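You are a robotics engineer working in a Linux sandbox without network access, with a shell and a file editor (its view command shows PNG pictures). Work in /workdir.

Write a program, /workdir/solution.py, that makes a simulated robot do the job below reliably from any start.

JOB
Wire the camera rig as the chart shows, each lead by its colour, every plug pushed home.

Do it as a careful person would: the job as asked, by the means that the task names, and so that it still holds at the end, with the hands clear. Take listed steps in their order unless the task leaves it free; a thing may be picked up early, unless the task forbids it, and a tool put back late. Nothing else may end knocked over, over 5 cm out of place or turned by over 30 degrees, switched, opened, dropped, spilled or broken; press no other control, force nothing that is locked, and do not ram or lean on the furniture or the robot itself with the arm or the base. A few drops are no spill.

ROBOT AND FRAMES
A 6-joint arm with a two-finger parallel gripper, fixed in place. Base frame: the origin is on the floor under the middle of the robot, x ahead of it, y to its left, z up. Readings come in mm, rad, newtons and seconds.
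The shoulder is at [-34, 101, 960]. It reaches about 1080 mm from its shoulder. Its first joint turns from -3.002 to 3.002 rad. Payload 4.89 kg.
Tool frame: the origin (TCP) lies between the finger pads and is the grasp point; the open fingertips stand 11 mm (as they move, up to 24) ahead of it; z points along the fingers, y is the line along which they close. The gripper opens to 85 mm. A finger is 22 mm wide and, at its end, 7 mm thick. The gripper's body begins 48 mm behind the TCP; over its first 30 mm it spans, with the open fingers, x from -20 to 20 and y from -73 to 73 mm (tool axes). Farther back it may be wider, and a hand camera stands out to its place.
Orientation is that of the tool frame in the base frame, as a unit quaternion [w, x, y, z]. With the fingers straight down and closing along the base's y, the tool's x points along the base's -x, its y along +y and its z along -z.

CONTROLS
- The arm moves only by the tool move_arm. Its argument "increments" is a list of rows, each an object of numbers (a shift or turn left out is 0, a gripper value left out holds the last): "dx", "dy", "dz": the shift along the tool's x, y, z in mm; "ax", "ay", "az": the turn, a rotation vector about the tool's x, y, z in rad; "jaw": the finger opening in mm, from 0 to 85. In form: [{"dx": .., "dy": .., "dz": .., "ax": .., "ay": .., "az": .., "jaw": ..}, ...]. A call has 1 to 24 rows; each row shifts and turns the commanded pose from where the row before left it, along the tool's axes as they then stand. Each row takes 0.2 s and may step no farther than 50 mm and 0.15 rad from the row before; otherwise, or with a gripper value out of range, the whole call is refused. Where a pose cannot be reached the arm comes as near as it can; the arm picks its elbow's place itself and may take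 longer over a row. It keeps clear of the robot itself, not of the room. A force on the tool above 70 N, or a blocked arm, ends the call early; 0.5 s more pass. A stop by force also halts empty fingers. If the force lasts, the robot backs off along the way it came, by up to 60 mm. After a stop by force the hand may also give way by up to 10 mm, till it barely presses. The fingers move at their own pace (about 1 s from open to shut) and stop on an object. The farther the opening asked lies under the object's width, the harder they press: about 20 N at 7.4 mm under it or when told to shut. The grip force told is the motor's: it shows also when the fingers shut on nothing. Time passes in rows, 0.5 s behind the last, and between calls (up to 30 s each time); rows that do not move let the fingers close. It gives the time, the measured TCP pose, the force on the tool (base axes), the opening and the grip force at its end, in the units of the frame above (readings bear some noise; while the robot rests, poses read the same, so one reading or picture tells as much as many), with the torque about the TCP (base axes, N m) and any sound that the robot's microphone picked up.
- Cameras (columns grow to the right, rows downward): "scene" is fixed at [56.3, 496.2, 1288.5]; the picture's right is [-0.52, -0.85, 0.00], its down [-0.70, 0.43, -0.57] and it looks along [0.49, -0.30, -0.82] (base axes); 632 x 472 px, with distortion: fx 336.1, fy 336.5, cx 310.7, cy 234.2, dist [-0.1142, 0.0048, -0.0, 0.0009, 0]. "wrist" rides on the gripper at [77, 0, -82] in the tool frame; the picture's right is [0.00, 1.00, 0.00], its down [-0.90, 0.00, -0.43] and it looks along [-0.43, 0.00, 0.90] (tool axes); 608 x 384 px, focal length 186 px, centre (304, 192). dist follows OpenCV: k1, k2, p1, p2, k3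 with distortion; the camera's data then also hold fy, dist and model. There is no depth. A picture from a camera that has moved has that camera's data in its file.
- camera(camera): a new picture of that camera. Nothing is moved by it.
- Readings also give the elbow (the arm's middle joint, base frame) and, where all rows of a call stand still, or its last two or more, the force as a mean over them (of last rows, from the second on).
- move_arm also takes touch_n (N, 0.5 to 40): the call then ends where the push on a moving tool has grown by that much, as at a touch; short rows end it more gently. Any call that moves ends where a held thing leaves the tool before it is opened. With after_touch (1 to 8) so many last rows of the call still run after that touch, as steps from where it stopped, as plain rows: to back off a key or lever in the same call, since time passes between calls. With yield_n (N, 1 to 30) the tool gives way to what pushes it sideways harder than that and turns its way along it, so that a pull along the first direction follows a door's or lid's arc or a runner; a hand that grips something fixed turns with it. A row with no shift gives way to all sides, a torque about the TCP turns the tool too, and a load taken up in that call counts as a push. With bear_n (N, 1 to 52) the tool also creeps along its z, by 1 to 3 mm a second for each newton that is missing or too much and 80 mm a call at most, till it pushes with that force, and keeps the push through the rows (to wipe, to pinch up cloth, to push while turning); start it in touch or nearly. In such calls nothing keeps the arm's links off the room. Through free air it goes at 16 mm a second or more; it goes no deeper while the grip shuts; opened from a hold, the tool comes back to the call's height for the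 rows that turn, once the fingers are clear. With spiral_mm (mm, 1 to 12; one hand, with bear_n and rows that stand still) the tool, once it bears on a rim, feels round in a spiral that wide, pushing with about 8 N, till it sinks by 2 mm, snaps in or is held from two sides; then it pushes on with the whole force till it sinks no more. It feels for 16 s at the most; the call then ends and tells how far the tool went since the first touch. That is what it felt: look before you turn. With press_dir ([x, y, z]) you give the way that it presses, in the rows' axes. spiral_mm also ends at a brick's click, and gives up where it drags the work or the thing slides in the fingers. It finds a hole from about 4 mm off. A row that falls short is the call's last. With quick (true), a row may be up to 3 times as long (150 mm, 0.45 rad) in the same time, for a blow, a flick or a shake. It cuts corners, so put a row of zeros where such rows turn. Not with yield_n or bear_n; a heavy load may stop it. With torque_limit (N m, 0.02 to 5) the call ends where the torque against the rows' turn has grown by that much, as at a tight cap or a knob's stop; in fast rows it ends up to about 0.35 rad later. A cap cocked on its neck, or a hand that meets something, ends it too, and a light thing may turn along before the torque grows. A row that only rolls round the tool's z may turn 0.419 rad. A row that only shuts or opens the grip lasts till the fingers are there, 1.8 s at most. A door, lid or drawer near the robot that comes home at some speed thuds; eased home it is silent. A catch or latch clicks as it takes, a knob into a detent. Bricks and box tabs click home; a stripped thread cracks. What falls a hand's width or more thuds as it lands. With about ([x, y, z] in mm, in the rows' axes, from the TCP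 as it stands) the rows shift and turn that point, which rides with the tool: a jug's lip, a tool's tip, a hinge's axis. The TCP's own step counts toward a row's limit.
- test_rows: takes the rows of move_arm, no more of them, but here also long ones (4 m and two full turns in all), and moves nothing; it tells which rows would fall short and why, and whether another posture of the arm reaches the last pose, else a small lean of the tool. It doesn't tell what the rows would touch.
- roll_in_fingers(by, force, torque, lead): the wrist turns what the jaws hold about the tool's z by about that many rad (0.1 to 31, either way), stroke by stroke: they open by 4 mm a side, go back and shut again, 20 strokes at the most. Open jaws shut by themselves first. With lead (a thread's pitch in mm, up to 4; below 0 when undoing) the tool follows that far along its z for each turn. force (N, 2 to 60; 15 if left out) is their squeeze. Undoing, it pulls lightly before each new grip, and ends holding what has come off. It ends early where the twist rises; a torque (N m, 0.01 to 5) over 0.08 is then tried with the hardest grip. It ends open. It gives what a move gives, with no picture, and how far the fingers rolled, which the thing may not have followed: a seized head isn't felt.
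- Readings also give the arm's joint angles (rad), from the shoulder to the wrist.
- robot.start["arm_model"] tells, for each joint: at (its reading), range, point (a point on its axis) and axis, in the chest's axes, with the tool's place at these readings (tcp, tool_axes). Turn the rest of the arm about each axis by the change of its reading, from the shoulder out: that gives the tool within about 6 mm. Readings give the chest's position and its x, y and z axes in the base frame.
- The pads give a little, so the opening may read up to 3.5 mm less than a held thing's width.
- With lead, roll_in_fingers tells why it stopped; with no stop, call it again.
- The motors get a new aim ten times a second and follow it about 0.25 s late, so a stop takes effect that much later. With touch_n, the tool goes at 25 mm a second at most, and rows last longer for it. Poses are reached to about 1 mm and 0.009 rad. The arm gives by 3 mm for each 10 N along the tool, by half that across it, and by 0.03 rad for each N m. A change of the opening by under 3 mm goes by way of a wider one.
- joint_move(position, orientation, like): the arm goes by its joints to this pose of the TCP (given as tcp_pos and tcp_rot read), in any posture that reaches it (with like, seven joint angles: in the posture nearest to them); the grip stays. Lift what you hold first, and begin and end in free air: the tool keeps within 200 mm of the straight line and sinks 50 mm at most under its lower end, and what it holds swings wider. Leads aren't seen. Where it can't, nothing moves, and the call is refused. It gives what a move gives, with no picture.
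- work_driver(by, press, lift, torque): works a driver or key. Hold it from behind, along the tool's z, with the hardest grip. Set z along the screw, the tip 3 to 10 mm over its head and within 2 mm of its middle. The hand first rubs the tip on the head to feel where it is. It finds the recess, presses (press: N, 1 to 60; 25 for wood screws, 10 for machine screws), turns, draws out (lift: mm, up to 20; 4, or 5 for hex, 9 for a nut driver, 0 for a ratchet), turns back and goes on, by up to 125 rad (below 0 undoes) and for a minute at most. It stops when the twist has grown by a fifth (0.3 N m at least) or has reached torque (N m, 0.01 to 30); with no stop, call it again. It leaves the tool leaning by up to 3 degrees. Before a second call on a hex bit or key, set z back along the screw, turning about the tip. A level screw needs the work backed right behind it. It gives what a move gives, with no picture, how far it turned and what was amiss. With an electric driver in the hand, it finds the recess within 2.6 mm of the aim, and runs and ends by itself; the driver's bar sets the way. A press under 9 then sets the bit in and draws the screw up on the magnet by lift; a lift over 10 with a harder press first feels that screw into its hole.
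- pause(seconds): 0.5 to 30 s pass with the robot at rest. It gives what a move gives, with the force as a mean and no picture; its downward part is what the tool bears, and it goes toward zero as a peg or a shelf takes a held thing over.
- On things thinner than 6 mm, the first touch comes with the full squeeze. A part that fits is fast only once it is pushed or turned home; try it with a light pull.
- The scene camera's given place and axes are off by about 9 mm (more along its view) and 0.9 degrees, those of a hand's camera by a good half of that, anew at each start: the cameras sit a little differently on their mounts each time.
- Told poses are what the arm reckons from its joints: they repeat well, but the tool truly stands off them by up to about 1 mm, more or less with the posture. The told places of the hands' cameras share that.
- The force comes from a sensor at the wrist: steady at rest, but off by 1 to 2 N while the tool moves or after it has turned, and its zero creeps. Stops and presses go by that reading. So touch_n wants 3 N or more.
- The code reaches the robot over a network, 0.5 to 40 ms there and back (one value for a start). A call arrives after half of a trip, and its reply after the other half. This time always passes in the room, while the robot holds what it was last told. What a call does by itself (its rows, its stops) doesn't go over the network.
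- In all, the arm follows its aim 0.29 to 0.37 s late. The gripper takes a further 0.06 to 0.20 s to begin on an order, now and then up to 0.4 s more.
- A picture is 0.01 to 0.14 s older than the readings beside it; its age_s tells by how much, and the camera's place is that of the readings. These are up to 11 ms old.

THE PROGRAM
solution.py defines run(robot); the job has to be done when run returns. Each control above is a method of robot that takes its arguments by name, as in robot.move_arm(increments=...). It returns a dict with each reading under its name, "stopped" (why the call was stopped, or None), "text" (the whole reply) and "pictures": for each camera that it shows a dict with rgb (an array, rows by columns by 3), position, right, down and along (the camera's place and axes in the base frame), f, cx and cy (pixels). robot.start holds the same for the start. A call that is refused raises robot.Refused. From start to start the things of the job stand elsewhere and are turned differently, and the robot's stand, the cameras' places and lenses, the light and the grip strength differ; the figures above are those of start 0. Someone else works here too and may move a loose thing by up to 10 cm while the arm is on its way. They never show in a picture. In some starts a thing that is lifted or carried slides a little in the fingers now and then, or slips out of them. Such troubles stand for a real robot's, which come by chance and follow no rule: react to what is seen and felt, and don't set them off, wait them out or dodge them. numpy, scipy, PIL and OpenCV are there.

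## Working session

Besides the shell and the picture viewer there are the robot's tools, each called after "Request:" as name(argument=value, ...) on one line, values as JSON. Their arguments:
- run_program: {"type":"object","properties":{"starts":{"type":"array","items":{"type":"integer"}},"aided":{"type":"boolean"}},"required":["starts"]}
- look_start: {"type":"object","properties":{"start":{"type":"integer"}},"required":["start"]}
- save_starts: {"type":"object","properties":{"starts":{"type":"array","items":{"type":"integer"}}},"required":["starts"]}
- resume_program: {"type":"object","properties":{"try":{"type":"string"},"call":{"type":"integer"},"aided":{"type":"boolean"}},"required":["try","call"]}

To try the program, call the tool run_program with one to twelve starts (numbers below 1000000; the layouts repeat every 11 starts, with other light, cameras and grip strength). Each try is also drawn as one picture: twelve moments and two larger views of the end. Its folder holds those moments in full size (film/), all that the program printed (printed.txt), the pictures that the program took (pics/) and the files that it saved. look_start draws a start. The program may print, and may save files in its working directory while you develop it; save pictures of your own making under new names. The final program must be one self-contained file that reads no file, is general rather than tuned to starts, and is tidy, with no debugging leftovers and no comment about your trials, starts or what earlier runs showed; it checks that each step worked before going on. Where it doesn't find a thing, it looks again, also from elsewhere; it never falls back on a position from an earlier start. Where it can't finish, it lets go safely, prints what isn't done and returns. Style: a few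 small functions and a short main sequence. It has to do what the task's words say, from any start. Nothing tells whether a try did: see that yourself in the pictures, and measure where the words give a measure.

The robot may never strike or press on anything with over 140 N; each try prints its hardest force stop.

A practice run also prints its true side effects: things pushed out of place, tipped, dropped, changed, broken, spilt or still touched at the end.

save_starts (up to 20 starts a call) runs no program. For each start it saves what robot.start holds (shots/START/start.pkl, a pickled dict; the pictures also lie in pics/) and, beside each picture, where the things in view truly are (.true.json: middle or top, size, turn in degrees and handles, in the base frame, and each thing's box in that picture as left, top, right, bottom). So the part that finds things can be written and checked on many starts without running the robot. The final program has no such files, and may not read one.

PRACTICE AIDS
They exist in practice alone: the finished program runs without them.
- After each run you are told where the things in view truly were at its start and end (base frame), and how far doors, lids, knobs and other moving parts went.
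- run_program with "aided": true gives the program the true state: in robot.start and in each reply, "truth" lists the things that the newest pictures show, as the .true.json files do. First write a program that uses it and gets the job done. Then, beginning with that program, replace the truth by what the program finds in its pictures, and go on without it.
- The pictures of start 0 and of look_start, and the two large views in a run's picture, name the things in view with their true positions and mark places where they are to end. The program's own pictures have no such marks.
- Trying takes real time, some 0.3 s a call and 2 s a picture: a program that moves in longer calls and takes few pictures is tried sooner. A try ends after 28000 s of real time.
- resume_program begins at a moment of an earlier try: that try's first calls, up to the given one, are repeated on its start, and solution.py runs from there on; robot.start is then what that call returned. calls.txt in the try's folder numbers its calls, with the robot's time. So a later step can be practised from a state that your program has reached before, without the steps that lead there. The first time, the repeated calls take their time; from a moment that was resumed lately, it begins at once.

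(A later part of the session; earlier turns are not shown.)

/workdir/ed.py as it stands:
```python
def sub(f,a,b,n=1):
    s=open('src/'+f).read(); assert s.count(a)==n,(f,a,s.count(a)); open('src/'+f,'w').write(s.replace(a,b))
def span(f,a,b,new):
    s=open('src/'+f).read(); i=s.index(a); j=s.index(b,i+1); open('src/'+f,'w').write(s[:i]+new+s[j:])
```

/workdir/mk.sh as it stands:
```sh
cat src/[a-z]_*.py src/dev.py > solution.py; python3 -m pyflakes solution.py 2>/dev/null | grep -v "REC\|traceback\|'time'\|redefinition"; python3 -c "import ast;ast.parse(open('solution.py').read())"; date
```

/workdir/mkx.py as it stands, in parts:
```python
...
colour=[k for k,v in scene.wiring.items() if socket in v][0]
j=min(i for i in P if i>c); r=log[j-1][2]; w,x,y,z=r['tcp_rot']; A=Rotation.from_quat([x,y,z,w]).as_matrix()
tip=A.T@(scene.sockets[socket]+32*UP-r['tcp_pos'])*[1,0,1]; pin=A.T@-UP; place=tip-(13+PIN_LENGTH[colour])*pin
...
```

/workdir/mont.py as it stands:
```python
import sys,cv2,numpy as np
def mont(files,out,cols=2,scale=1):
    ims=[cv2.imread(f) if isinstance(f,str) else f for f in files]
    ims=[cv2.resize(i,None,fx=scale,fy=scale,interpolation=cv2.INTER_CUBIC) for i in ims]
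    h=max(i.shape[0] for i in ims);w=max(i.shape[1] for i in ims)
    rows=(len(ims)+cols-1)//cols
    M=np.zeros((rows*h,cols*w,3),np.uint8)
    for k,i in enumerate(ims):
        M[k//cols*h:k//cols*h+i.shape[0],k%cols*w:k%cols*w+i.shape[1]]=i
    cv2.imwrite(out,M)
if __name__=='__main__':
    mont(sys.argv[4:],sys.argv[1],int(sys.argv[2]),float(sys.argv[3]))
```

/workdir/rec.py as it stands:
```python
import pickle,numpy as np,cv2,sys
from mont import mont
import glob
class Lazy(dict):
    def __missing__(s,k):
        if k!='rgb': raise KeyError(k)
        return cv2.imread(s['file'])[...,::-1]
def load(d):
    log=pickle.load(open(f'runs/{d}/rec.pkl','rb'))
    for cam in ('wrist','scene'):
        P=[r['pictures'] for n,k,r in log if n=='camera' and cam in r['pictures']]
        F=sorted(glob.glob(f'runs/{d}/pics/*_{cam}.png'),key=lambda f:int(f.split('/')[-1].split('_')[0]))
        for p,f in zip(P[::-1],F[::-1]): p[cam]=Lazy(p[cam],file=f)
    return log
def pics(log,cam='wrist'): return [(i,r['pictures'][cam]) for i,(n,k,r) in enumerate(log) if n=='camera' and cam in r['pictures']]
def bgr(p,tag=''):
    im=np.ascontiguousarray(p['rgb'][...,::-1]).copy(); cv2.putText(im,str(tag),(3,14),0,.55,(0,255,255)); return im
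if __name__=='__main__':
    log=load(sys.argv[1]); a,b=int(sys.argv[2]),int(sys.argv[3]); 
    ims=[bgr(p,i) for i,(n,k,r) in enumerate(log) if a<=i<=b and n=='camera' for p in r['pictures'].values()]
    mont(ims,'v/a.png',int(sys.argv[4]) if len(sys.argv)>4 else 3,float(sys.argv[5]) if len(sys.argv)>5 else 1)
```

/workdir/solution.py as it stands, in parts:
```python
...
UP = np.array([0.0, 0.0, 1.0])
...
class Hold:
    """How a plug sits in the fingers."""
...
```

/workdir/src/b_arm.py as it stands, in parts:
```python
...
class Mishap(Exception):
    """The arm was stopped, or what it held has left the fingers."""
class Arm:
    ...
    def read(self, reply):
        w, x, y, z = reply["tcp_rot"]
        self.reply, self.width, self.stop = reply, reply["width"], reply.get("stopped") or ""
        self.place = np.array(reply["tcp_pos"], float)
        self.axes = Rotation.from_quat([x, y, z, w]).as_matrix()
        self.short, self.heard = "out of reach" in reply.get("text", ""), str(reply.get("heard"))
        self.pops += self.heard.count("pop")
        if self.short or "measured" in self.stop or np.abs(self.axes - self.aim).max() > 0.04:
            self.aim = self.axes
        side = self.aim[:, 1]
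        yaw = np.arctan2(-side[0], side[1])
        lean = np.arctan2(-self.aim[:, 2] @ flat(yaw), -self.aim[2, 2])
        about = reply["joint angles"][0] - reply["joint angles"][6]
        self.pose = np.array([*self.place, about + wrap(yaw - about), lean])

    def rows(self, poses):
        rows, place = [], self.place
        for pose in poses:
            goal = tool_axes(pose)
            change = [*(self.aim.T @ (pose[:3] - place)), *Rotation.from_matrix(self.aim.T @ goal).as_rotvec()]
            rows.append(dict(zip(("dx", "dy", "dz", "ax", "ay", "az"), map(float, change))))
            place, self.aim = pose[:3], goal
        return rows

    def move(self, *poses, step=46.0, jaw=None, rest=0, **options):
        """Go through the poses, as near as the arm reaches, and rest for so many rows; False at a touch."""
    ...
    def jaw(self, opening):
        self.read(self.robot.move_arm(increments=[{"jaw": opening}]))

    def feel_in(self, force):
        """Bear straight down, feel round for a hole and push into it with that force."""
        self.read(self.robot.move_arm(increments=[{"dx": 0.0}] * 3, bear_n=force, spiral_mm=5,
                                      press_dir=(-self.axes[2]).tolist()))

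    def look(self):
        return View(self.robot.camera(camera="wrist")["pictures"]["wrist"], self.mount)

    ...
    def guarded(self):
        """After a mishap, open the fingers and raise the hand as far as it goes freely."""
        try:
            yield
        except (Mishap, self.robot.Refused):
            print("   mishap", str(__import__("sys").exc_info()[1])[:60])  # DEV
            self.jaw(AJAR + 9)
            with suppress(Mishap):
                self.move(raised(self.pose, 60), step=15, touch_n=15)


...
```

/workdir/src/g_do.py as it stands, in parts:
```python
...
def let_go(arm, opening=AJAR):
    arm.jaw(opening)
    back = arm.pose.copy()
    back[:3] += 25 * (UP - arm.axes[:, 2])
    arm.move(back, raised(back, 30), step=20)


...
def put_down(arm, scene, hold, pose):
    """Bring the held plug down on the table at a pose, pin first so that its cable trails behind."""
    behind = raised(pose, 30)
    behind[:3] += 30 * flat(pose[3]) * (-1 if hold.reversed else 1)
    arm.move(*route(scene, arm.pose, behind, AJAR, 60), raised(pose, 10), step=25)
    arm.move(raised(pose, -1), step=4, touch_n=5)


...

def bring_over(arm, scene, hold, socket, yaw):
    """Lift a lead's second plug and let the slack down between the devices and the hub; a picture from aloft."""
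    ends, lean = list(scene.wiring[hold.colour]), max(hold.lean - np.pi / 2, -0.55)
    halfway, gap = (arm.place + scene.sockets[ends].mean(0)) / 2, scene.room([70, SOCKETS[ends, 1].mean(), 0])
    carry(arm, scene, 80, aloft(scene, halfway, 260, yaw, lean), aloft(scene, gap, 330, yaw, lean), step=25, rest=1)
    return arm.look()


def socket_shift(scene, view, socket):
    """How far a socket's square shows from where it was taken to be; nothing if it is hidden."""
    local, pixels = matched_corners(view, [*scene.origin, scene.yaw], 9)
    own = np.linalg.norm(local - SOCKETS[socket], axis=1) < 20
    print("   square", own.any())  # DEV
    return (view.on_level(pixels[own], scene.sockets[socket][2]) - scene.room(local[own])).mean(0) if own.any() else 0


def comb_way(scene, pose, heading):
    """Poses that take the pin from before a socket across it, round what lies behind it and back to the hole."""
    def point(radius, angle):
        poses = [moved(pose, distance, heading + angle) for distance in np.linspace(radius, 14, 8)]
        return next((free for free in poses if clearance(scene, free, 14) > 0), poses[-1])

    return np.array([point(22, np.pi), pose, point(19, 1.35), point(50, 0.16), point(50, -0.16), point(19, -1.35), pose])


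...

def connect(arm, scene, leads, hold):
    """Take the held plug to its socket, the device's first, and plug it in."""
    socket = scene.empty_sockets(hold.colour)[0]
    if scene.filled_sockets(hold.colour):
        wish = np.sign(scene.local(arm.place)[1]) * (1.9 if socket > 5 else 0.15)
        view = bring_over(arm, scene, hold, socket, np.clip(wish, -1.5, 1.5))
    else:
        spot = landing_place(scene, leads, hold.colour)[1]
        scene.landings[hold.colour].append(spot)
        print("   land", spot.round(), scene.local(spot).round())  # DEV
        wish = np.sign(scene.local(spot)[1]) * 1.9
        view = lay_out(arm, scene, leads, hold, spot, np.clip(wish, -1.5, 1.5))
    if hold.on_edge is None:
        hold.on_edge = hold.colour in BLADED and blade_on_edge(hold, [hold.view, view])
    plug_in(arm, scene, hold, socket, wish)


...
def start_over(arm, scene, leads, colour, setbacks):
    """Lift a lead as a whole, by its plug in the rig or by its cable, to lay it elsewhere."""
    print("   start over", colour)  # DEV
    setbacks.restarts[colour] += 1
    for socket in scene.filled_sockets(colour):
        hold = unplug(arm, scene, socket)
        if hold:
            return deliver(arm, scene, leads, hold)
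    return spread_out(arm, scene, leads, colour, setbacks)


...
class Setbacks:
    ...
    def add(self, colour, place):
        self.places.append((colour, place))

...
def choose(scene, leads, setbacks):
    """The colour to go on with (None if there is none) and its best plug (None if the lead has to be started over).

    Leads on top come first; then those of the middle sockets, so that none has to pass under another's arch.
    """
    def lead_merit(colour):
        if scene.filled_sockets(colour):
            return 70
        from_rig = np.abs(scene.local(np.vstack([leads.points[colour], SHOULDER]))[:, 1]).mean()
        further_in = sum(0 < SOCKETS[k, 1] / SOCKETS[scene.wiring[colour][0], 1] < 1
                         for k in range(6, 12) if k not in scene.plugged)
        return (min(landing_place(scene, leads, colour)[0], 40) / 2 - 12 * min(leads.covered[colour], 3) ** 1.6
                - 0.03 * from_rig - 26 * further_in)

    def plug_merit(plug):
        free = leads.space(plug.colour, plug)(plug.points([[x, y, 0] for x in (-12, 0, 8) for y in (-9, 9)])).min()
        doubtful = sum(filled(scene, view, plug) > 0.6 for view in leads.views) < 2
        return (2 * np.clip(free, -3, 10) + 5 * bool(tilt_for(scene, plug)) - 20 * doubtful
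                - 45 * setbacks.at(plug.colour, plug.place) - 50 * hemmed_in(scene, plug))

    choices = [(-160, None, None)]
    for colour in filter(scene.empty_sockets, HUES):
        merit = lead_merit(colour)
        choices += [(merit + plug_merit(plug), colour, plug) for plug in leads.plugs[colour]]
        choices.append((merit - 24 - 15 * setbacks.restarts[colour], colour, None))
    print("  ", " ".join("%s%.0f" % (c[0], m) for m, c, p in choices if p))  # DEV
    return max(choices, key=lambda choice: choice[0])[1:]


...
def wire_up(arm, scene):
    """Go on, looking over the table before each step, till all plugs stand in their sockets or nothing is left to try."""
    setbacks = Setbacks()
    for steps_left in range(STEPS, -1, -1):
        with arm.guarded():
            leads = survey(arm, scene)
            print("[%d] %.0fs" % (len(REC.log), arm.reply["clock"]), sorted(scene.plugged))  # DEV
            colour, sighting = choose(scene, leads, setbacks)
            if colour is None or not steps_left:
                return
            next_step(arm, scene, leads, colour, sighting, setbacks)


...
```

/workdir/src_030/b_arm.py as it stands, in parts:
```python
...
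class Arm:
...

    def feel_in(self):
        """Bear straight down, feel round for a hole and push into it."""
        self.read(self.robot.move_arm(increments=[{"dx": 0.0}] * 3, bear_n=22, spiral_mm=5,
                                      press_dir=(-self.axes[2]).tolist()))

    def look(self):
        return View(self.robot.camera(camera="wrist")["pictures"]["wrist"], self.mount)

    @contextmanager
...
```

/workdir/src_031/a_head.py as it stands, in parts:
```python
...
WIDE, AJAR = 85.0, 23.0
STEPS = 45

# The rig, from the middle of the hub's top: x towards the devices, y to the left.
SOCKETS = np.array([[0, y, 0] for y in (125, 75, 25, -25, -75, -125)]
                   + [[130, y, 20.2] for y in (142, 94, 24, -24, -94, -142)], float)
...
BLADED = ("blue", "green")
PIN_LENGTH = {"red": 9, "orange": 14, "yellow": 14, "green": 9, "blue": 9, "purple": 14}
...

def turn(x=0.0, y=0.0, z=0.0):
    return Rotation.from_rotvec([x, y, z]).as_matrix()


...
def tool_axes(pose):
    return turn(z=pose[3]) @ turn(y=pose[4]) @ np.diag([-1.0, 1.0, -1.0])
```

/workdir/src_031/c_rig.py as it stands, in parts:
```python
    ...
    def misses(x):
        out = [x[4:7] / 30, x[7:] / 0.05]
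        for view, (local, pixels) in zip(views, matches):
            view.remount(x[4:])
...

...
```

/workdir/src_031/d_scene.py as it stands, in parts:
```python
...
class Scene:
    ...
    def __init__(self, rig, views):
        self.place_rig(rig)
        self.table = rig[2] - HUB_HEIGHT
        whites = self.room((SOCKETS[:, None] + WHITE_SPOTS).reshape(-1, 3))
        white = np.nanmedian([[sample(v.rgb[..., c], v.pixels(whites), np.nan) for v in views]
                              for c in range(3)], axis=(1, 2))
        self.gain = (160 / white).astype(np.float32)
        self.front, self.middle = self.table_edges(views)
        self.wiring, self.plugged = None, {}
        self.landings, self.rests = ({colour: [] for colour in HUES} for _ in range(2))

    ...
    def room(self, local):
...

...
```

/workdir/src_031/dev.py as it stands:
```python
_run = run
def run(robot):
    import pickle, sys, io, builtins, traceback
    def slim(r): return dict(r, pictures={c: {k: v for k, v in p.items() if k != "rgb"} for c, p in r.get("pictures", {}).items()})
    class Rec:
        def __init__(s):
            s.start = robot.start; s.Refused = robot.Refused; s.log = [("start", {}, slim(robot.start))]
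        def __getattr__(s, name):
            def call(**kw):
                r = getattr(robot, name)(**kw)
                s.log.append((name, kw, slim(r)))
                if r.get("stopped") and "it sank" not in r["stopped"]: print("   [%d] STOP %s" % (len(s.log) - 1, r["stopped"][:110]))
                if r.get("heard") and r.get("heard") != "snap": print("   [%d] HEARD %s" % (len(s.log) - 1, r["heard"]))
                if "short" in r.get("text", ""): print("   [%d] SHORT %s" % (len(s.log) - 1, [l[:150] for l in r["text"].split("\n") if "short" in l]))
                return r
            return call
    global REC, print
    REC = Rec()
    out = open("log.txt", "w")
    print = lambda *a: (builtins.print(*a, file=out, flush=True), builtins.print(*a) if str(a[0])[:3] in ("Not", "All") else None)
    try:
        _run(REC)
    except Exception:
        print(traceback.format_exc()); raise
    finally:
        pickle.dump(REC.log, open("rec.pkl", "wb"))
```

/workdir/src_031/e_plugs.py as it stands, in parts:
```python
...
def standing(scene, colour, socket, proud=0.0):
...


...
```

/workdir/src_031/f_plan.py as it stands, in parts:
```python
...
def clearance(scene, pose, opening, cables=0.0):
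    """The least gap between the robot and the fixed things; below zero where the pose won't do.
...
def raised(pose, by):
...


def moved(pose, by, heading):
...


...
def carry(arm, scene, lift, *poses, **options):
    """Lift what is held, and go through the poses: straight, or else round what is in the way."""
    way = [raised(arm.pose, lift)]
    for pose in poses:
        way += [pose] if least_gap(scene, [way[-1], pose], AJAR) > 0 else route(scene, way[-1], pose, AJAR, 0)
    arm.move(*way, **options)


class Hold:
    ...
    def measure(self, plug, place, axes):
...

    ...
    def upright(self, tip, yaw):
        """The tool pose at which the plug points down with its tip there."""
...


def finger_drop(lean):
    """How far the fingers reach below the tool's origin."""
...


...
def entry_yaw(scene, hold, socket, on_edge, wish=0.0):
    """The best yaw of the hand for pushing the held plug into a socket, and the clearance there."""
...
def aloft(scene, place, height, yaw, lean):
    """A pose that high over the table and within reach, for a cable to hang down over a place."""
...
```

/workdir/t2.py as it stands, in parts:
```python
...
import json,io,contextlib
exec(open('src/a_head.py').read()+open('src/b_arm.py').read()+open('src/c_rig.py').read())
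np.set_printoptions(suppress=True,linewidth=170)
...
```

```bash
cd /workdir; cat > e6.py <<'E'
from ed import *
sub('b_arm.py','''            goal = tool_axes(pose)
            change = [*(self.aim.T @ (pose[:3] - place)), *Rotation.from_matrix(self.aim.T @ goal).as_rotvec()]
            rows.append(dict(zip(("dx", "dy", "dz", "ax", "ay", "az"), map(float, change))))
            place, self.aim = pose[:3], goal
''','''            twist = Rotation.from_matrix(self.aim.T @ tool_axes(pose)).as_rotvec()
            twist *= 0.145 / max(np.linalg.norm(twist), 0.145)
            change = [*(self.aim.T @ (pose[:3] - place)), *twist]
            rows.append(dict(zip(("dx", "dy", "dz", "ax", "ay", "az"), map(float, change))))
            place, self.aim = pose[:3], self.aim @ turn(*twist)
''')
span('b_arm.py','    def feel_in(','    def look(','''    def feel_in(self):
        """Bear straight down, feel round for a hole and push into it; how far the hand tipped as it did so."""
        before = self.axes
        self.read(self.robot.move_arm(increments=[{"dx": 0.0}] * 3, bear_n=22, spiral_mm=5,
                                      press_dir=(-before[2]).tolist()))
        return np.arccos(-self.axes[2, 2]) - np.arccos(-before[2, 2])

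''')
sub('b_arm.py','''            self.jaw(AJAR + 9)
            with suppress(Mishap):
''','''            with suppress(Mishap, self.robot.Refused):
                self.jaw(AJAR + 9)
''')
sub('f_plan.py','''"""Lift what is held, and go through the poses: straight, or else round what is in the way."""''','''"""Lift what is held, and go through the poses, straight or else round what is in the way; False at a touch."""''')
sub('f_plan.py','    arm.move(*way, **options)\n','    return arm.move(*way, **options)\n')
sub('d_scene.py','''        self.wiring, self.plugged = None, {}
''','''        self.wiring, self.plugged, self.misses, self.snagged = None, {}, [0] * len(SOCKETS), set()
''')
sub('a_head.py','STEPS = 45\n','STEPS, TIME_LIMIT = 45, 2600\n')
sub('a_head.py','''

def turn(''','''
# Ways for a pin to push cables off a socket: the places that it passes, as distance and direction from the hole.
RING = [(0, 0)] + [(22, angle) for angle in np.arange(15) * np.pi / 6]
WIDE_RING = [(1.9 * distance, angle) for distance, angle in RING]
COMB = [(22, np.pi), (0, 0), (19, 1.35), (50, 0.16), (50, -0.16), (19, -1.35)]
SWEEPS = [(RING, 0), (WIDE_RING, 0), (COMB, 0), (COMB, np.pi / 2), (COMB, -np.pi / 2), (COMB, np.pi)]


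def turn(''')
span('g_do.py','def bring_over(','def socket_shift(','''def bring_over(arm, scene, hold, socket, yaw):
    """Lift a lead's second plug and let the slack down between the devices and the hub; a picture from aloft."""
    ends, lean, start = list(scene.wiring[hold.colour]), max(hold.lean - np.pi / 2, -0.55), arm.pose
    halfway, gap = (arm.place + scene.sockets[ends].mean(0)) / 2, scene.room([70, SOCKETS[ends, 1].mean(), 0])
    way = aloft(scene, halfway, 260, yaw, lean), aloft(scene, gap, 330, yaw, lean)
    if not carry(arm, scene, 80, *way, step=25, touch_n=12):
        scene.snagged.add(hold.colour)
        put_down(arm, scene, hold, start)
        let_go(arm, AJAR + 9)
        raise Mishap("the cable is caught")
    return arm.look()


''')
span('g_do.py','def comb_way(','def connect(','''def sweep_way(scene, pose, socket):
    """Poses that take the pin round a socket and back to its hole; each miss there brings up another way."""
    places, heading = SWEEPS[scene.misses[socket] % len(SWEEPS)]
    way = []
    for distance, angle in places:
        direction = scene.yaw + np.pi * (socket > 5) + heading + angle
        poses = [moved(pose, part, direction) for part in np.linspace(distance, min(distance, 14), 8)]
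        way.append(next((free for free in poses if clearance(scene, free, 14) > 0), poses[-1]))
    return np.array([*way, pose])


def feel_top(arm, poses):
    """How far above these poses the pin meets the top; the lowest counts, since a cable may lie there."""
    heights = []
    for pose in poses:
        arm.move(raised(pose, 11), step=15)
        arm.move(raised(pose, -6), step=3, touch_n=5)
        heights.append(arm.place[2] - pose[2])
    print("   top %.1f/%.1f" % tuple(heights))  # DEV
    return min(*heights, 8)


def push_in(arm, scene, hold, socket, yaw):
    """Sweep cables off a socket and push the held plug in; how deep it went, and whether it snapped."""
    pose = hold.upright(scene.sockets[socket], yaw)
    arm.move(raised(moved(pose, 20 * (socket < 6), scene.yaw), 70), raised(pose, 32), step=20, rest=1)
    pose[:3] += socket_shift(scene, arm.look(), socket)
    way = sweep_way(scene, pose, socket)
    way[:, 2] += feel_top(arm, [moved(pose, 14, scene.yaw + angle) for angle in (0, np.pi / 2)])
    pose = way[-1]
    arm.move(raised(arm.pose, 8), raised(way[0], 8), raised(way[0], 3), step=8)
    if not arm.move(*raised(way, 1.3), step=8, touch_n=12):
        print("   sweep stopped")  # DEV
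        arm.move(raised(arm.pose, 8), raised(pose, 8), raised(pose, 3), step=8)
    arm.look()  # DEV
    tipped = arm.feel_in()
    depth = pose[2] - arm.place[2] - 25 * tipped + 0.4
    print("   in %d yaw %.2f" % (socket, yaw - scene.yaw), arm.reply.get("heard"), "depth %.1f sank %.2f" % (depth, tipped), (arm.place - pose[:3])[:2], arm.width, scene.misses[socket])  # DEV
    return depth, "snap" in arm.heard


def draw_out(arm, scene, hold, socket, depth):
    """Shut the fingers on a plug whose pin is that deep in a socket, and draw it out."""
    arm.jaw(0.0)
    scene.plugged.pop(socket, None)
    if not 12.5 < arm.width < 21:
        let_go(arm)
        raise Mishap("the plug isn't in the fingers")
    hold.measure(standing(scene, hold.colour, socket, max(PIN_LENGTH[hold.colour] - depth, 0)), arm.place, arm.axes)
    before = arm.pops
    arm.move(raised(arm.pose, 20), step=5)
    arm.pops = max(before, arm.pops - 1)


def right_hand(arm, scene, hold, socket):
    """Loosen the fingers round a plug that stands in a socket, and undo the tipping that pushing has left."""
    arm.jaw(arm.width + 3.5)
    pose = np.array([*arm.pose[:4], hold.lean - np.pi / 2])
    pose[:3] += (arm.axes - tool_axes(pose)) @ hold.place
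    fingers = pose[2] - finger_drop(pose[4]) - scene.sockets[socket][2]
    arm.move(raised(pose, np.clip(5 - fingers, 0, 4)), step=8)


def plug_in(arm, scene, hold, socket, wish):
    """Push the held plug in till it snaps home at its full depth, and let go; or else keep hold of it."""
    for _ in SWEEPS:
        yaw, gap = entry_yaw(scene, hold, socket, hold.on_edge, wish)
        if arm.width < 12.5 or gap < -4:
            return
        depth, snapped = push_in(arm, scene, hold, socket, yaw)
        if snapped and depth > PIN_LENGTH[hold.colour] - min(0.7 + 0.15 * scene.misses[socket], 1.2):
            scene.plugged[socket], hold.home = hold, arm.pose
            let_go(arm)
            arm.look()  # DEV
            return
        scene.misses[socket] += 1
        if depth > 4:
            right_hand(arm, scene, hold, socket)
            draw_out(arm, scene, hold, socket, depth)
        elif hold.colour in BLADED:
            hold.on_edge = not hold.on_edge
        arm.move(raised(arm.pose, 50), step=12)


''')
sub('g_do.py','''    setbacks.restarts[colour] += 1
''','''    setbacks.restarts[colour] += 1
    scene.snagged.discard(colour)
''')
sub('g_do.py','''for plug in leads.plugs[colour]]
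''','''for plug in leads.plugs[colour]
                    if colour not in scene.snagged]
''')
sub('g_do.py','''            if colour is None or not steps_left:
''','''            if colour is None or not steps_left or arm.clock > TIME_LIMIT:
''')
sub('b_arm.py','''        self.reply, self.width, self.stop = reply, reply["width"], reply.get("stopped") or ""
''','''        self.reply = reply  # DEV
        self.clock, self.width, self.stop = reply["clock"], reply["width"], reply.get("stopped") or ""
''')
E
python3 e6.py && sh mk.sh; grep -n "arm.reply\|\.reply" src/*.py | grep -v DEV
python3 lg.py 031_start92 | head -20 | cut -c1-330; python3 lg.py 030_start85 | cut -c1-300
```

```text
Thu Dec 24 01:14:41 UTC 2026
== 031_start92
36 n0 re(722,-67,747,179,0,-1) >725,-48,162,L0.8 a(2,0) t0.8/1.1 in9y2.0OK8.2 |[73] HEARD pop t-0.4/-0.5 in9y2.0OK9.2
100 n1 re(699,467,747,89,1,-5) >665,456,89,L0.8 a(3,0) t1.9/2.0 in5y0.4OK8.8
145 n2 |pair 1.19 -> 0.29 gr(748,442,747,-157,1,5) c0.24/0.23 >689,468,152,L0.8 |slide -32 a(7,0) a(-6,1) t1.1/1.0 in10y1.6OK8.8 |[193] HEARD pop t-0.6/-0.8 in10y1.6OK9.3
220 n3 gr(659,-161,750,-121,8,16) c0.08/0.06 >773,-84,-104,L0.8 |slide 16 a(-6,-0) a(-4,-1) a(2,-2) t0.9/0.8 in1y-1.6OK9.7
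272 n4 or(639,517,747,176,0,-1) >593,504,176,L0.8 a(-8,0) t-0.3/-0.3 in11y0.4OK14.0
325 n5 or(689,-232,747,-112,0,2) L0.92 t0.8/1.0 in4y0.0OK13.0 |[353] HEARD pop t-0.8/-0.5 in4y0.0OK14.0
382 n6 pu(576,606,747,175,0,-1) >593,624,140,L1.05 sq? t0.6/0.7 in8y-0.8OK14.6
431 n7 pu(703,477,750,119,21,-3) >665,504,119,L0.92 T sq? t0.6/0.8 in3y0.0OK14.6
477 n8 ye(579,-180,747,-145,0,-1) L1.05 t1.0/0.9 in7y-0.4FAIL d14.3 s0.6 sq? t-3.0/-3.2 in7y-0.4FAIL d14.7 s0.6 sq? t-2.8/-2.9 in7y-0.4FAIL d15.8 s1.2 sq? t-4.7/-4.3 |[563] STOP stopped in row 3: the arm was blocked (forearm on something SHORT in7y-0.8FAIL d13.5 s-0.6 SHORT
587 n8 ye(675,479,747,72,0,-3) >665,480,54,L0.8 sq? t1.8/1.6 in7y-0.4FAIL d14.2 s1.3 sq? t-3.5/-3.6 SHORT in7y-0.8FAIL d16.6 s1.9 sq? t-3.9/-3.8 in7y-1.2FAIL d17.0 s-0.0 |[666] STOP stopped in row 3: the held thing left the tool; the command |mishap stopped in row 3: the held thing left the tool; the commande
680 n8 ye(597,512,750,139,0,-27) >593,516,139,L1.05 T a(10,0) a(2,1) sq? t0.3/0.5 in7y-0.4FAIL d10.9 s0.8 sq? t0.1/0.3 in7y2.0OK13.2 |[741] HEARD pop sq? t-0.4/-0.5 in7y-0.4FAIL d12.8 s0.6 sq? t-1.9/-2.0 in7y-0.4FAIL d14.3 s0.4 T
799 n8 |pair 2.43 -> 1.42 ye(700,511,748,-43,-2,-2) c0.10/0.08 >677,540,-44,L1.05 |slide -16 |no grip [-0.1 0.1 0.3 0. 0. ] 19.6
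824 n8 |pair 1.23 -> 0.20 bl(634,-95,748,163,-2,6) L1.05 t3.8/1.0 in6y-1.6OK8.8 |[856] HEARD pop t-0.6/-0.5 in6y-1.6OK7.7 |[872] HEARD pop t0.1/-0.2 in6y-1.6OK9.3
899 n9 bl(699,540,748,116,9,-6) c0.19/0.10 >701,600,116,L0.8 |slide 8 T a(-16,1) t1.1/1.2 in0y-1.6OK9.5
950 n10 |pair 2.24 -> 1.06 ye(697,506,749,138,-2,13) c0.01/0.02 L0.8 |no grip [-0.3 0.1 -0.1 -0. -0. ] 24.8 >665,540,138,L0.92 T a(8,1) a(7,1) sq? t-0.9/-1.0 in7y2.0FAIL d11.4 s0.3 sq? t-1.4/-1.5 in7y2.0OK14.3
1039 n11 ye(602,527,748,-174,0,11) >593,456,-174,L0.8 T a(-9,-0) sq? t0.2/0.3 in2y0.0FAIL d14.0 s1.6 sq? t-3.3/-3.1 in2y0.4FAIL d16.7 s2.4 sq? t-2.7/-2.9 T in2y0.4FAIL d16.2 s0.8 sq? t-3.2/-3.2 SHORT SHORT in2y0.4FAIL d15.1 s-0.0 T
1157 n11 ye(713,500,747,128,0,-2) L0.92 sq? t1.3/4.4 in2y0.0FAIL d16.4 s0.8 sq? t-1.9/-2.1 in2y0.4FAIL d15.7 s1.1 sq? t-2.8/-2.8 T in2y0.4FAIL d12.7 s-0.3 sq? t-3.5/-3.5 in2y0.4FAIL d15.1 s1.5 T
1264 n11 ye(741,535,750,155,4,17) >737,540,121,L0.8 T sq? t0.7/2.6 in2y0.0FAIL d17.1 s1.8 sq? t-2.2/-2.3 in2y0.4FAIL d14.5 s0.6 sq? t-3.4/-3.2 T in2y0.4FAIL d15.1 s0.4 sq? t-3.6/-3.5 in2y0.4FAIL d14.4 s-0.0 T
1380 n11 ye(630,546,750,151,4,-16) >617,552,151,L0.92 T a(-11,0) a(-8,0) a(-3,0) |no grip [-0. -0.4 -0.1 0. 0. ] 25.2 SHORT SHORT SHORT SHORT SHORT
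== 030_start85
50 n0 re(672,-206,747,-169,1,0) L0.92 sq? t2.4/2.6 in9y-2.0OK9.7
90 n1 re(682,-237,748,-144,0,-2) L0.92 sq? t1.6/1.8 in5y0.0OK10.0
126 n2 or(624,366,746,178,1,-1) L0.92 t1.9/2.1 in11y-2.0OK14.5
165 n3 or(785,-390,749,-98,9,5) >827,-396,-98,L0.8 T sq? t-0.4/-0.3 in4y0.0FAIL d9.0 s8.4 t-1.2/-0.9 in4y0.0OK14.9
223 n4 pu(725,466,748,154,0,-0) >695,444,154,L0.8 T t1.8/1.8 in8y-0.4OK14.9
269 n5 pu(728,299,752,142,9,22) c0.05/0.06 >671,300,142,L0.8 |slide 8 T T T a(-2,1) sq? t1.9/1.9 in3y0.0OK14.7
318 n6 bl(713,-290,748,170,2,-2) >671,-300,169,L0.8 T a(3,1) t2.3/2.3 in6y-1.6OK9.9
366 n7 bl(806,373,748,111,1,-6) c0.02/0.05 >791,396,111,L0.8 sq? t2.6/2.8 in0y0.0OK10.2
409 n8 ye(631,-361,748,-160,0,-0) L1.05 t1.6/1.8 in7y2.0OK14.5
448 n9 ye(794,408,748,91,1,-5) L0.8 sq? t2.5/2.3 in2y0.0FAIL d12.2 s10.6 sq? t-1.9/-1.6 in2y0.0FAIL d13.6 s5.7 sq? t-2.4/-2.4 in2y0.0FAIL d13.1 s11.8 sq? t-2.3/-2.4 in2y0.0FAIL d15.5 s7.9
538 n9 ye(714,364,743,64,-9,0) >719,372,64,L0.92 a(-4,-1) a(5,-0) T sq? t2.3/2.4 in2y0.0FAIL d12.8 s12.2 sq? t-2.0/-1.8 in2y0.0FAIL d13.1 s5.3 sq? t-2.4/-0.3 in2y0.0OK15.2
612 n10 gr(777,283,747,-145,0,-5) >647,288,-145,L0.92 T sq? t1.4/1.3 T in10y1.6OK9.6
661 n11 gr(754,-250,748,-122,0,-1) >755,-276,-122,L0.8 T a(-19,1) sq? t4.7/0.9 in1y-1.6OK9.3
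709 n12 |All six leads are connected.
```

```bash
cd /workdir; sed -n 478,505p runs/031_start92/calls.txt | cut -c1-150; python3 - <<'E'
from rec import load
for d,a,b in (('031_start92',485,505),('030_start85',455,472)):
    log=load(d)
    for i in range(a,b): n,k,r=log[i]; print(i,n,r.get('tcp_pos'),len(k.get('increments',[])),[x for x in k if x!='increments'])
E
```

```text
478 928.4 s camera
479 930.4 s move_arm
480 930.4 s camera
481 934.9 s move_arm
482 934.9 s camera
483 936.2 s move_arm
484 937.8 s move_arm
485 939.3 s move_arm
486 939.3 s camera
487 945.4 s move_arm
488 951.1 s move_arm
489 956.6 s move_arm
490 959.5 s move_arm
491 959.5 s camera
492 962.5 s move_arm
493 968.1 s move_arm
494 971.6 s move_arm
495 971.7 s camera
496 972.9 s move_arm
497 974.6 s move_arm
498 975.7 s move_arm
499 977.5 s move_arm
500 978.4 s move_arm
501 985.9 s move_arm
502 985.9 s camera
503 996.7 s move_arm
504 1009.8 s move_arm
505 1027.5 s move_arm
485 move_arm [593.7, -170.2, 763.2] 1 []
486 camera None 0 ['camera']
487 move_arm [629.8, -169.9, 967.4] 24 []
488 move_arm [633.2, 111.7, 1330.2] 24 []
489 move_arm [675.1, 514.4, 1233.0] 24 []
490 move_arm [683.0, 539.5, 1210.2] 11 []
491 camera None 0 ['camera']
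492 move_arm [695.2, 466.7, 1084.6] 11 []
493 move_arm [727.7, 348.4, 970.0] 24 []
494 move_arm [742.9, 294.4, 879.5] 14 []
495 camera None 0 ['camera']
496 move_arm [728.1, 285.1, 859.4] 2 []
497 move_arm [728.4, 284.2, 848.8] 6 ['touch_n']
498 move_arm [742.1, 294.9, 858.7] 2 []
499 move_arm [743.6, 295.0, 848.7] 6 ['touch_n']
500 move_arm [743.5, 295.1, 850.5] 1 []
501 move_arm [720.3, 296.1, 850.1] 23 ['touch_n']
502 camera None 0 ['camera']
503 move_arm [720.3, 296.4, 837.9] 3 ['bear_n', 'spiral_mm', 'press_dir']
504 move_arm [718.2, 295.8, 836.2] 3 ['bear_n', 'spiral_mm', 'press_dir']
455 move_arm [794.5, 392.0, 767.4] 4 ['touch_n']
456 move_arm [794.5, 392.0, 767.4] 1 []
457 camera None 0 ['camera']
458 move_arm [744.6, 294.2, 945.7] 24 []
459 move_arm [695.3, 96.0, 1070.6] 19 []
460 camera None 0 ['camera']
461 move_arm [632.8, 74.2, 859.3] 13 []
462 camera None 0 ['camera']
463 move_arm [647.8, 85.6, 838.4] 2 []
464 move_arm [648.4, 85.1, 829.7] 6 ['touch_n']
465 move_arm [633.2, 74.5, 837.7] 2 []
466 move_arm [633.2, 74.3, 829.5] 6 ['touch_n']
467 move_arm [633.0, 74.4, 831.4] 1 []
468 move_arm [655.9, 73.1, 830.7] 23 ['touch_n']
469 camera None 0 ['camera']
470 move_arm [654.4, 74.9, 817.3] 3 ['bear_n', 'spiral_mm', 'press_dir']
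471 move_arm [654.2, 74.7, 816.5] 1 []
```

```bash
cd /workdir; python3 mkx.py 031_start92 491; sed 's/def run(/def run92(/' x_case.py > xa.py; python3 mkx.py 030_start85 460; sed 's/def run(/def run85(/' x_case.py > xb.py
cat > mkxx.sh <<'E'
# mkxx.sh Kaided Kunaided
(cat src/[a-z]_*.py; cat xa.py xb.py | sed 's/^    hold = Hold.__new__/    scene.misses = [K] * 12\n&/'; cat <<F
def run(robot):
    global K
    K = $1 if robot.start.get("truth") is not None else $2
    (run92 if abs(robot.start["clock"] - 959.5) < 3 else run85)(robot)
F
cat src/dev.py) > solution.py; python3 -m pyflakes solution.py | grep -v "REC\|redefinition\|imported"
E
sh mkxx.sh 0 3; tail -62 solution.py | head -36 | cut -c1-150
```

```text
yellow 7 -0.39 [1, 3, 4, 5, 8, 9, 10, 11] [25.21 -0.   35.7 ] [11.78  0.07 12.28]
yellow 2 0.0 [0, 3, 4, 5, 6, 7, 8, 9, 11] [-1.16  0.   60.41] [-19.84  -0.06  40.92]
    missing = [colour for colour in HUES if scene.empty_sockets(colour)]
    print("Not done, still to be connected: " + ", ".join(missing) if missing else "All six leads are connected.")

def run92(robot):
    np.set_printoptions(suppress=True, precision=1, linewidth=200)
    arm = Arm(robot); arm.mount = np.array([2.0229126338693804, 2.565361216384356, -0.4390061068775168, -0.00442151459014435, 0.0006416314595261434, 0
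    scene = Scene.__new__(Scene); scene.place_rig(np.array([599.3348975879293, 203.4638661381836, 783.7623549617257, -0.06772659567369349]))
    scene.table, scene.gain, scene.front, scene.middle = 739.7623549617257, np.array([0.915867030620575, 0.9427230954170227, 0.9123813509941101], np.f
    scene.wiring, scene.plugged = {'blue': (6, 0), 'yellow': (7, 2), 'purple': (8, 3), 'red': (9, 5), 'green': (10, 1), 'orange': (11, 4)}, dict.fromk
    scene.misses = [K] * 12
    hold = Hold.__new__(Hold); hold.colour, hold.on_edge, hold.reversed = "yellow", False, False
    hold.place, hold.tip, hold.lean = np.array([11.781334604915433, 0.07195016064948045, 12.280987557712812]), np.array([25.213867825147265, -0.0, 35.
    plug_in(arm, scene, hold, 7, -0.39)
    arm.look()
    arm.move(raised(arm.pose, 80), [*scene.origin + [75, 0, 186], 0, 0], rest=1)
    arm.look()

def run85(robot):
    np.set_printoptions(suppress=True, precision=1, linewidth=200)
    arm = Arm(robot); arm.mount = np.array([1.6348775574889047, -1.8354012284582597, -2.808330991579211, -0.004847725900556436, 0.0004036506812786563,
    scene = Scene.__new__(Scene); scene.place_rig(np.array([674.3056033166499, 47.60980332512353, 784.4994562961084, -0.044398998746252444]))
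    scene.table, scene.gain, scene.front, scene.middle = 740.4994562961084, np.array([1.2994524240493774, 1.29108464717865, 1.2401902675628662], np.fl
    scene.wiring, scene.plugged = {'blue': (6, 0), 'yellow': (7, 2), 'purple': (8, 3), 'red': (9, 5), 'green': (10, 1), 'orange': (11, 4)}, dict.fromk
    scene.misses = [K] * 12
    hold = Hold.__new__(Hold); hold.colour, hold.on_edge, hold.reversed = "yellow", False, False
    hold.place, hold.tip, hold.lean = np.array([-19.844774268576288, -0.05794402421028341, 40.91794987896978]), np.array([-1.1578804123653075, 0.0, 60
    plug_in(arm, scene, hold, 2, 0.0)
    arm.look()
    arm.move(raised(arm.pose, 80), [*scene.origin + [75, 0, 186], 0, 0], rest=1)
    arm.look()
def run(robot):
    global K
    K = 0 if robot.start.get("truth") is not None else 3
    (run92 if abs(robot.start["clock"] - 959.5) < 3 else run85)(robot)
python3.13: No module named pyflakes
```

```bash
cd /workdir; python3 - <<'E'
s=open('mkx.py').read()
s=s.replace("j=min(i for i in P if i>c); r=log[j-1][2]","j=min(i for i,(n,k,r) in enumerate(log) if i>c and 'spiral_mm' in k); r=log[j-2][2]").replace("+32*UP","+2.3*UP")
open('mkx.py','w').write(s)
E
python3 mkx.py 031_start92 491; sed 's/def run(/def run92(/' x_case.py > xa.py; python3 mkx.py 030_start85 460; sed 's/def run(/def run85(/' x_case.py > xb.py; sed -i 's/; python3 -m pyflakes.*$//' mkxx.sh; sh mkxx.sh 0 3; python3 -c "import ast;ast.parse(open('solution.py').read())"
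```

```text
yellow 7 -0.39 [1, 3, 4, 5, 8, 9, 10, 11] [ 7.13 -0.   46.45] [-6.3   0.07 23.03]
yellow 2 0.0 [0, 3, 4, 5, 6, 7, 8, 9, 11] [16.3   0.   45.19] [-2.39 -0.06 25.71]
```

Request:
resume_program(try="031_start92", call=491, aided=true)

```text
start 92: the program ran to its end; ended at 997 s after 18 calls; force stops 0; side effects: none; picture: runs/032_start92/film.png
truly, at the start (base frame, mm): blue lead middle [744.0, -147.0, 743.0]; blue plug middle [624.0, -134.0, 747.0], turned 167.0 degrees; blue plug middle [635.0, -95.0, 747.0], turned 119.0 degrees; green lead middle [862.0, 459.0, 743.0]; green plug middle [742.0, 423.0, 747.0], turned 175.0 degrees; green plug middle [750.0, 442.0, 747.0], turned -6.0 degrees; yellow lead middle [693.0, -163.0, 746.0]; yellow plug middle [590.0, -227.0, 747.0], turned 28.0 degrees; yellow plug middle [571.0, -192.0, 747.0], turned -6.0 degrees; purple lead middle [695.0, 589.0, 743.0]; purple plug middle [571.0, 566.0, 747.0], turned -111.0 degrees; purple plug middle [575.0, 606.0, 747.0], turned -99.0 degrees; orange lead middle [763.0, 520.0, 743.0]; orange plug middle [638.0, 517.0, 747.0], turned -96.0 degrees; orange plug middle [645.0, 556.0, 747.0], turned 21.0 degrees; red lead middle [842.0, -89.0, 743.0]
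truly, at the end (base frame, mm): blue lead middle [744.0, -144.0, 743.0]; blue plug middle [624.0, -127.0, 747.0], turned -10.0 degrees; blue plug middle [635.0, -95.0, 747.0], turned -144.0 degrees; green lead middle [690.0, 211.0, 834.0]; green plug middle [606.0, 278.0, 798.0], turned -92.0 degrees; green plug middle [724.0, 101.0, 819.0], turned 88.0 degrees; yellow lead middle [777.0, 336.0, 776.0]; yellow plug middle [724.0, 506.0, 747.0], turned -6.0 degrees; yellow plug middle [736.0, 289.0, 816.0], turned -26.0 degrees; purple lead middle [682.0, 241.0, 833.0]; purple plug middle [599.0, 178.0, 796.0], turned 177.0 degrees; purple plug middle [732.0, 219.0, 816.0], turned -48.0 degrees; orange lead middle [706.0, 136.0, 855.0]; orange plug middle [721.0, 53.0, 816.0], turned 21.0 degrees; orange plug middle [596.0, 129.0, 796.0], turned -94.0 degrees; red lead middle [622.0, 174.0, 821.0]
```

Request:
resume_program(try="030_start85", call=460, aided=true)

```text
start 85: the program ran to its end; ended at 922 s after 17 calls; force stops 0; side effects: none; picture: runs/033_start85/film.png
truly, at the start (base frame, mm): blue lead middle [834.0, -294.0, 744.0]; blue plug middle [712.0, -288.0, 747.0], turned -11.0 degrees; blue plug middle [722.0, -251.0, 747.0], turned -87.0 degrees; green lead middle [863.0, 371.0, 744.0]; green plug middle [776.0, 284.0, 747.0], turned 153.0 degrees; green plug middle [755.0, 319.0, 747.0], turned 140.0 degrees; yellow lead middle [751.0, -338.0, 743.0]; yellow plug middle [644.0, -397.0, 747.0], turned 40.0 degrees; yellow plug middle [628.0, -360.0, 747.0], turned -147.0 degrees; purple lead middle [838.0, 429.0, 743.0]; purple plug middle [722.0, 469.0, 747.0], turned -82.0 degrees; purple plug middle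 [739.0, 505.0, 747.0], turned -135.0 degrees; orange lead middle [739.0, 341.0, 744.0]; orange plug middle [618.0, 328.0, 747.0], turned 27.0 degrees; orange plug middle [620.0, 368.0, 747.0], turned 58.0 degrees; red lead middle [786.0, -170.0, 743.0]
truly, at the end (base frame, mm): blue lead middle [750.0, 122.0, 827.0]; blue plug middle [810.0, 185.0, 818.0], turned -94.0 degrees; blue plug middle [680.0, 174.0, 798.0], turned -93.0 degrees; green lead middle [867.0, 365.0, 743.0]; green plug middle [776.0, 284.0, 747.0], turned 169.0 degrees; green plug middle [761.0, 311.0, 747.0], turned 115.0 degrees; yellow lead middle [718.0, 158.0, 827.0]; yellow plug middle [675.0, 74.0, 796.0], turned 88.0 degrees; yellow plug middle [808.0, 137.0, 816.0], turned 111.0 degrees; purple lead middle [774.0, 97.0, 832.0]; purple plug middle [805.0, 67.0, 816.0], turned -22.0 degrees; purple plug middle [673.0, 24.0, 796.0], turned 0.0 degrees; orange lead middle [726.0, -111.0, 805.0]; orange plug middle [670.0, -26.0, 796.0], turned 84.0 degrees; orange plug middle [797.0, -98.0, 816.0], turned -116.0 degrees; red lead middle [695.0, 17.0, 818.0]
```

```bash
cd /workdir; for d in $(ls runs | tail -2); do echo $d; grep -v "as much as" runs/$d/log.txt | cut -c1-150; done
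```

```text
032_start92
   square True
   top 0.8/0.9
   in 7 yaw -0.39 snap depth 13.7 sank 0.04 [0.1 0.5] 14.0 0
033_start85
   square False
   top 1.0/1.1
   in 2 yaw 0.00 snap depth 13.9 sank 0.04 [-1.7  1. ] 14.0 0
```

```bash
cd /workdir; sh mkxx.sh 2 2
```

```text
(no output)
```

Request:
resume_program(try="030_start85", call=460, aided=true)

```text
start 85: the program ran to its end; ended at 920 s after 16 calls; force stops 0; side effects: none; picture: runs/034_start85/film.png
truly, at the start (base frame, mm): blue lead middle [834.0, -294.0, 744.0]; blue plug middle [712.0, -288.0, 747.0], turned -11.0 degrees; blue plug middle [722.0, -251.0, 747.0], turned -87.0 degrees; green lead middle [863.0, 371.0, 744.0]; green plug middle [776.0, 284.0, 747.0], turned 153.0 degrees; green plug middle [755.0, 319.0, 747.0], turned 140.0 degrees; yellow lead middle [751.0, -338.0, 743.0]; yellow plug middle [644.0, -397.0, 747.0], turned 40.0 degrees; yellow plug middle [628.0, -360.0, 747.0], turned -147.0 degrees; purple lead middle [838.0, 429.0, 743.0]; purple plug middle [722.0, 469.0, 747.0], turned -82.0 degrees; purple plug middle [739.0, 505.0, 747.0], turned -135.0 degrees; orange lead middle [739.0, 341.0, 744.0]; orange plug middle [618.0, 328.0, 747.0], turned 27.0 degrees; orange plug middle [620.0, 368.0, 747.0], turned 58.0 degrees; red lead middle [786.0, -170.0, 743.0]
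truly, at the end (base frame, mm): blue lead middle [751.0, 121.0, 826.0]; blue plug middle [810.0, 185.0, 818.0], turned -93.0 degrees; blue plug middle [679.0, 174.0, 798.0], turned -93.0 degrees; green lead middle [867.0, 365.0, 743.0]; green plug middle [776.0, 284.0, 747.0], turned 169.0 degrees; green plug middle [761.0, 311.0, 747.0], turned 115.0 degrees; yellow lead middle [730.0, 159.0, 829.0]; yellow plug middle [675.0, 74.0, 796.0], turned 89.0 degrees; yellow plug middle [808.0, 137.0, 816.0], turned 111.0 degrees; purple lead middle [774.0, 97.0, 832.0]; purple plug middle [805.0, 67.0, 816.0], turned -22.0 degrees; purple plug middle [673.0, 24.0, 796.0], turned 0.0 degrees; orange lead middle [726.0, -111.0, 805.0]; orange plug middle [670.0, -26.0, 796.0], turned 84.0 degrees; orange plug middle [797.0, -99.0, 816.0], turned -116.0 degrees; red lead middle [698.0, 18.0, 819.0]
```

```bash
cd /workdir; for d in $(ls runs | tail -1); do echo $d; grep -v "as much as" runs/$d/log.txt | cut -c1-150; python3 st1.py $d; python3 dp.py $d; done
```

```text
034_start85
   square False
   top 1.1/1.0
   in 2 yaw 0.00 snap depth 14.1 sank 0.03 [-1.8  0.3] 14.0 2
034_start85 [2@10 S d14.1 f0/0]
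034_start85   10 s 2  True d  0.1 f0/0.0 lean -0.77 -0.03 F0 t4.3
1
[[ 0.1  -0.77 -0.03  4.3 ]
 [ 0.1  -0.77 -0.03  4.3 ]
 [ 0.1  -0.77 -0.03  4.3 ]
 [ 0.1  -0.77 -0.03  4.3 ]
 [ 0.1  -0.77 -0.03  4.3 ]
 [ 0.1  -0.77 -0.03  4.3 ]
 [ 0.1  -0.77 -0.03  4.3 ]]034_start85 919.6 17
```

```bash
cd /workdir; sh mk.sh; cp -r src src_035; cat > names.py <<'E'
import symtable,builtins,sys,ast
src=open(sys.argv[1]).read(); top=symtable.symtable(src,'s','exec')
known={s.get_name() for s in top.get_symbols() if s.is_assigned() or s.is_imported() or s.is_namespace()}|set(dir(builtins))
used=set()
def walk(t):
    for s in t.get_symbols():
        if s.is_global() and s.is_referenced():
            used.add(s.get_name())
            if s.get_name() not in known: print('undefined',s.get_name(),t.get_name())
        if t is not top and t.get_type()!='class' and s.is_local() and not s.is_referenced() and not s.is_free() and not t.get_children() and s.get_name()[0] not in '_.': print('unused',s.get_name(),t.get_name())
    for c in t.get_children(): walk(c)
walk(top); print('unused globals',known-set(dir(builtins))-used)
E
python3 names.py solution.py; tail -32 solution.py | head -8; grep -c "" solution.py
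```

```text
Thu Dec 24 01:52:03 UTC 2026
unused level genexpr
unused blur misses
unused pixels filled
unused scene crowding
unused views crowding
unused heights crowding
unused colour crowding
unused y edges
unused half hand_balls
unused cables clearance
unused pose with_yaws
unused yaw gaps
unused scene table_spots
unused ys table_spots
unused places match
unused yaw match
unused lean hanging_way
unused socket bring_over
undefined REC wire_up
undefined REC run
unused globals set()
        return
    wire_up(arm, scene)
    missing = [colour for colour in HUES if scene.empty_sockets(colour)]
    print("Not done, still to be connected: " + ", ".join(missing) if missing else "All six leads are connected.")


_run = run
def run(robot):
1578
```

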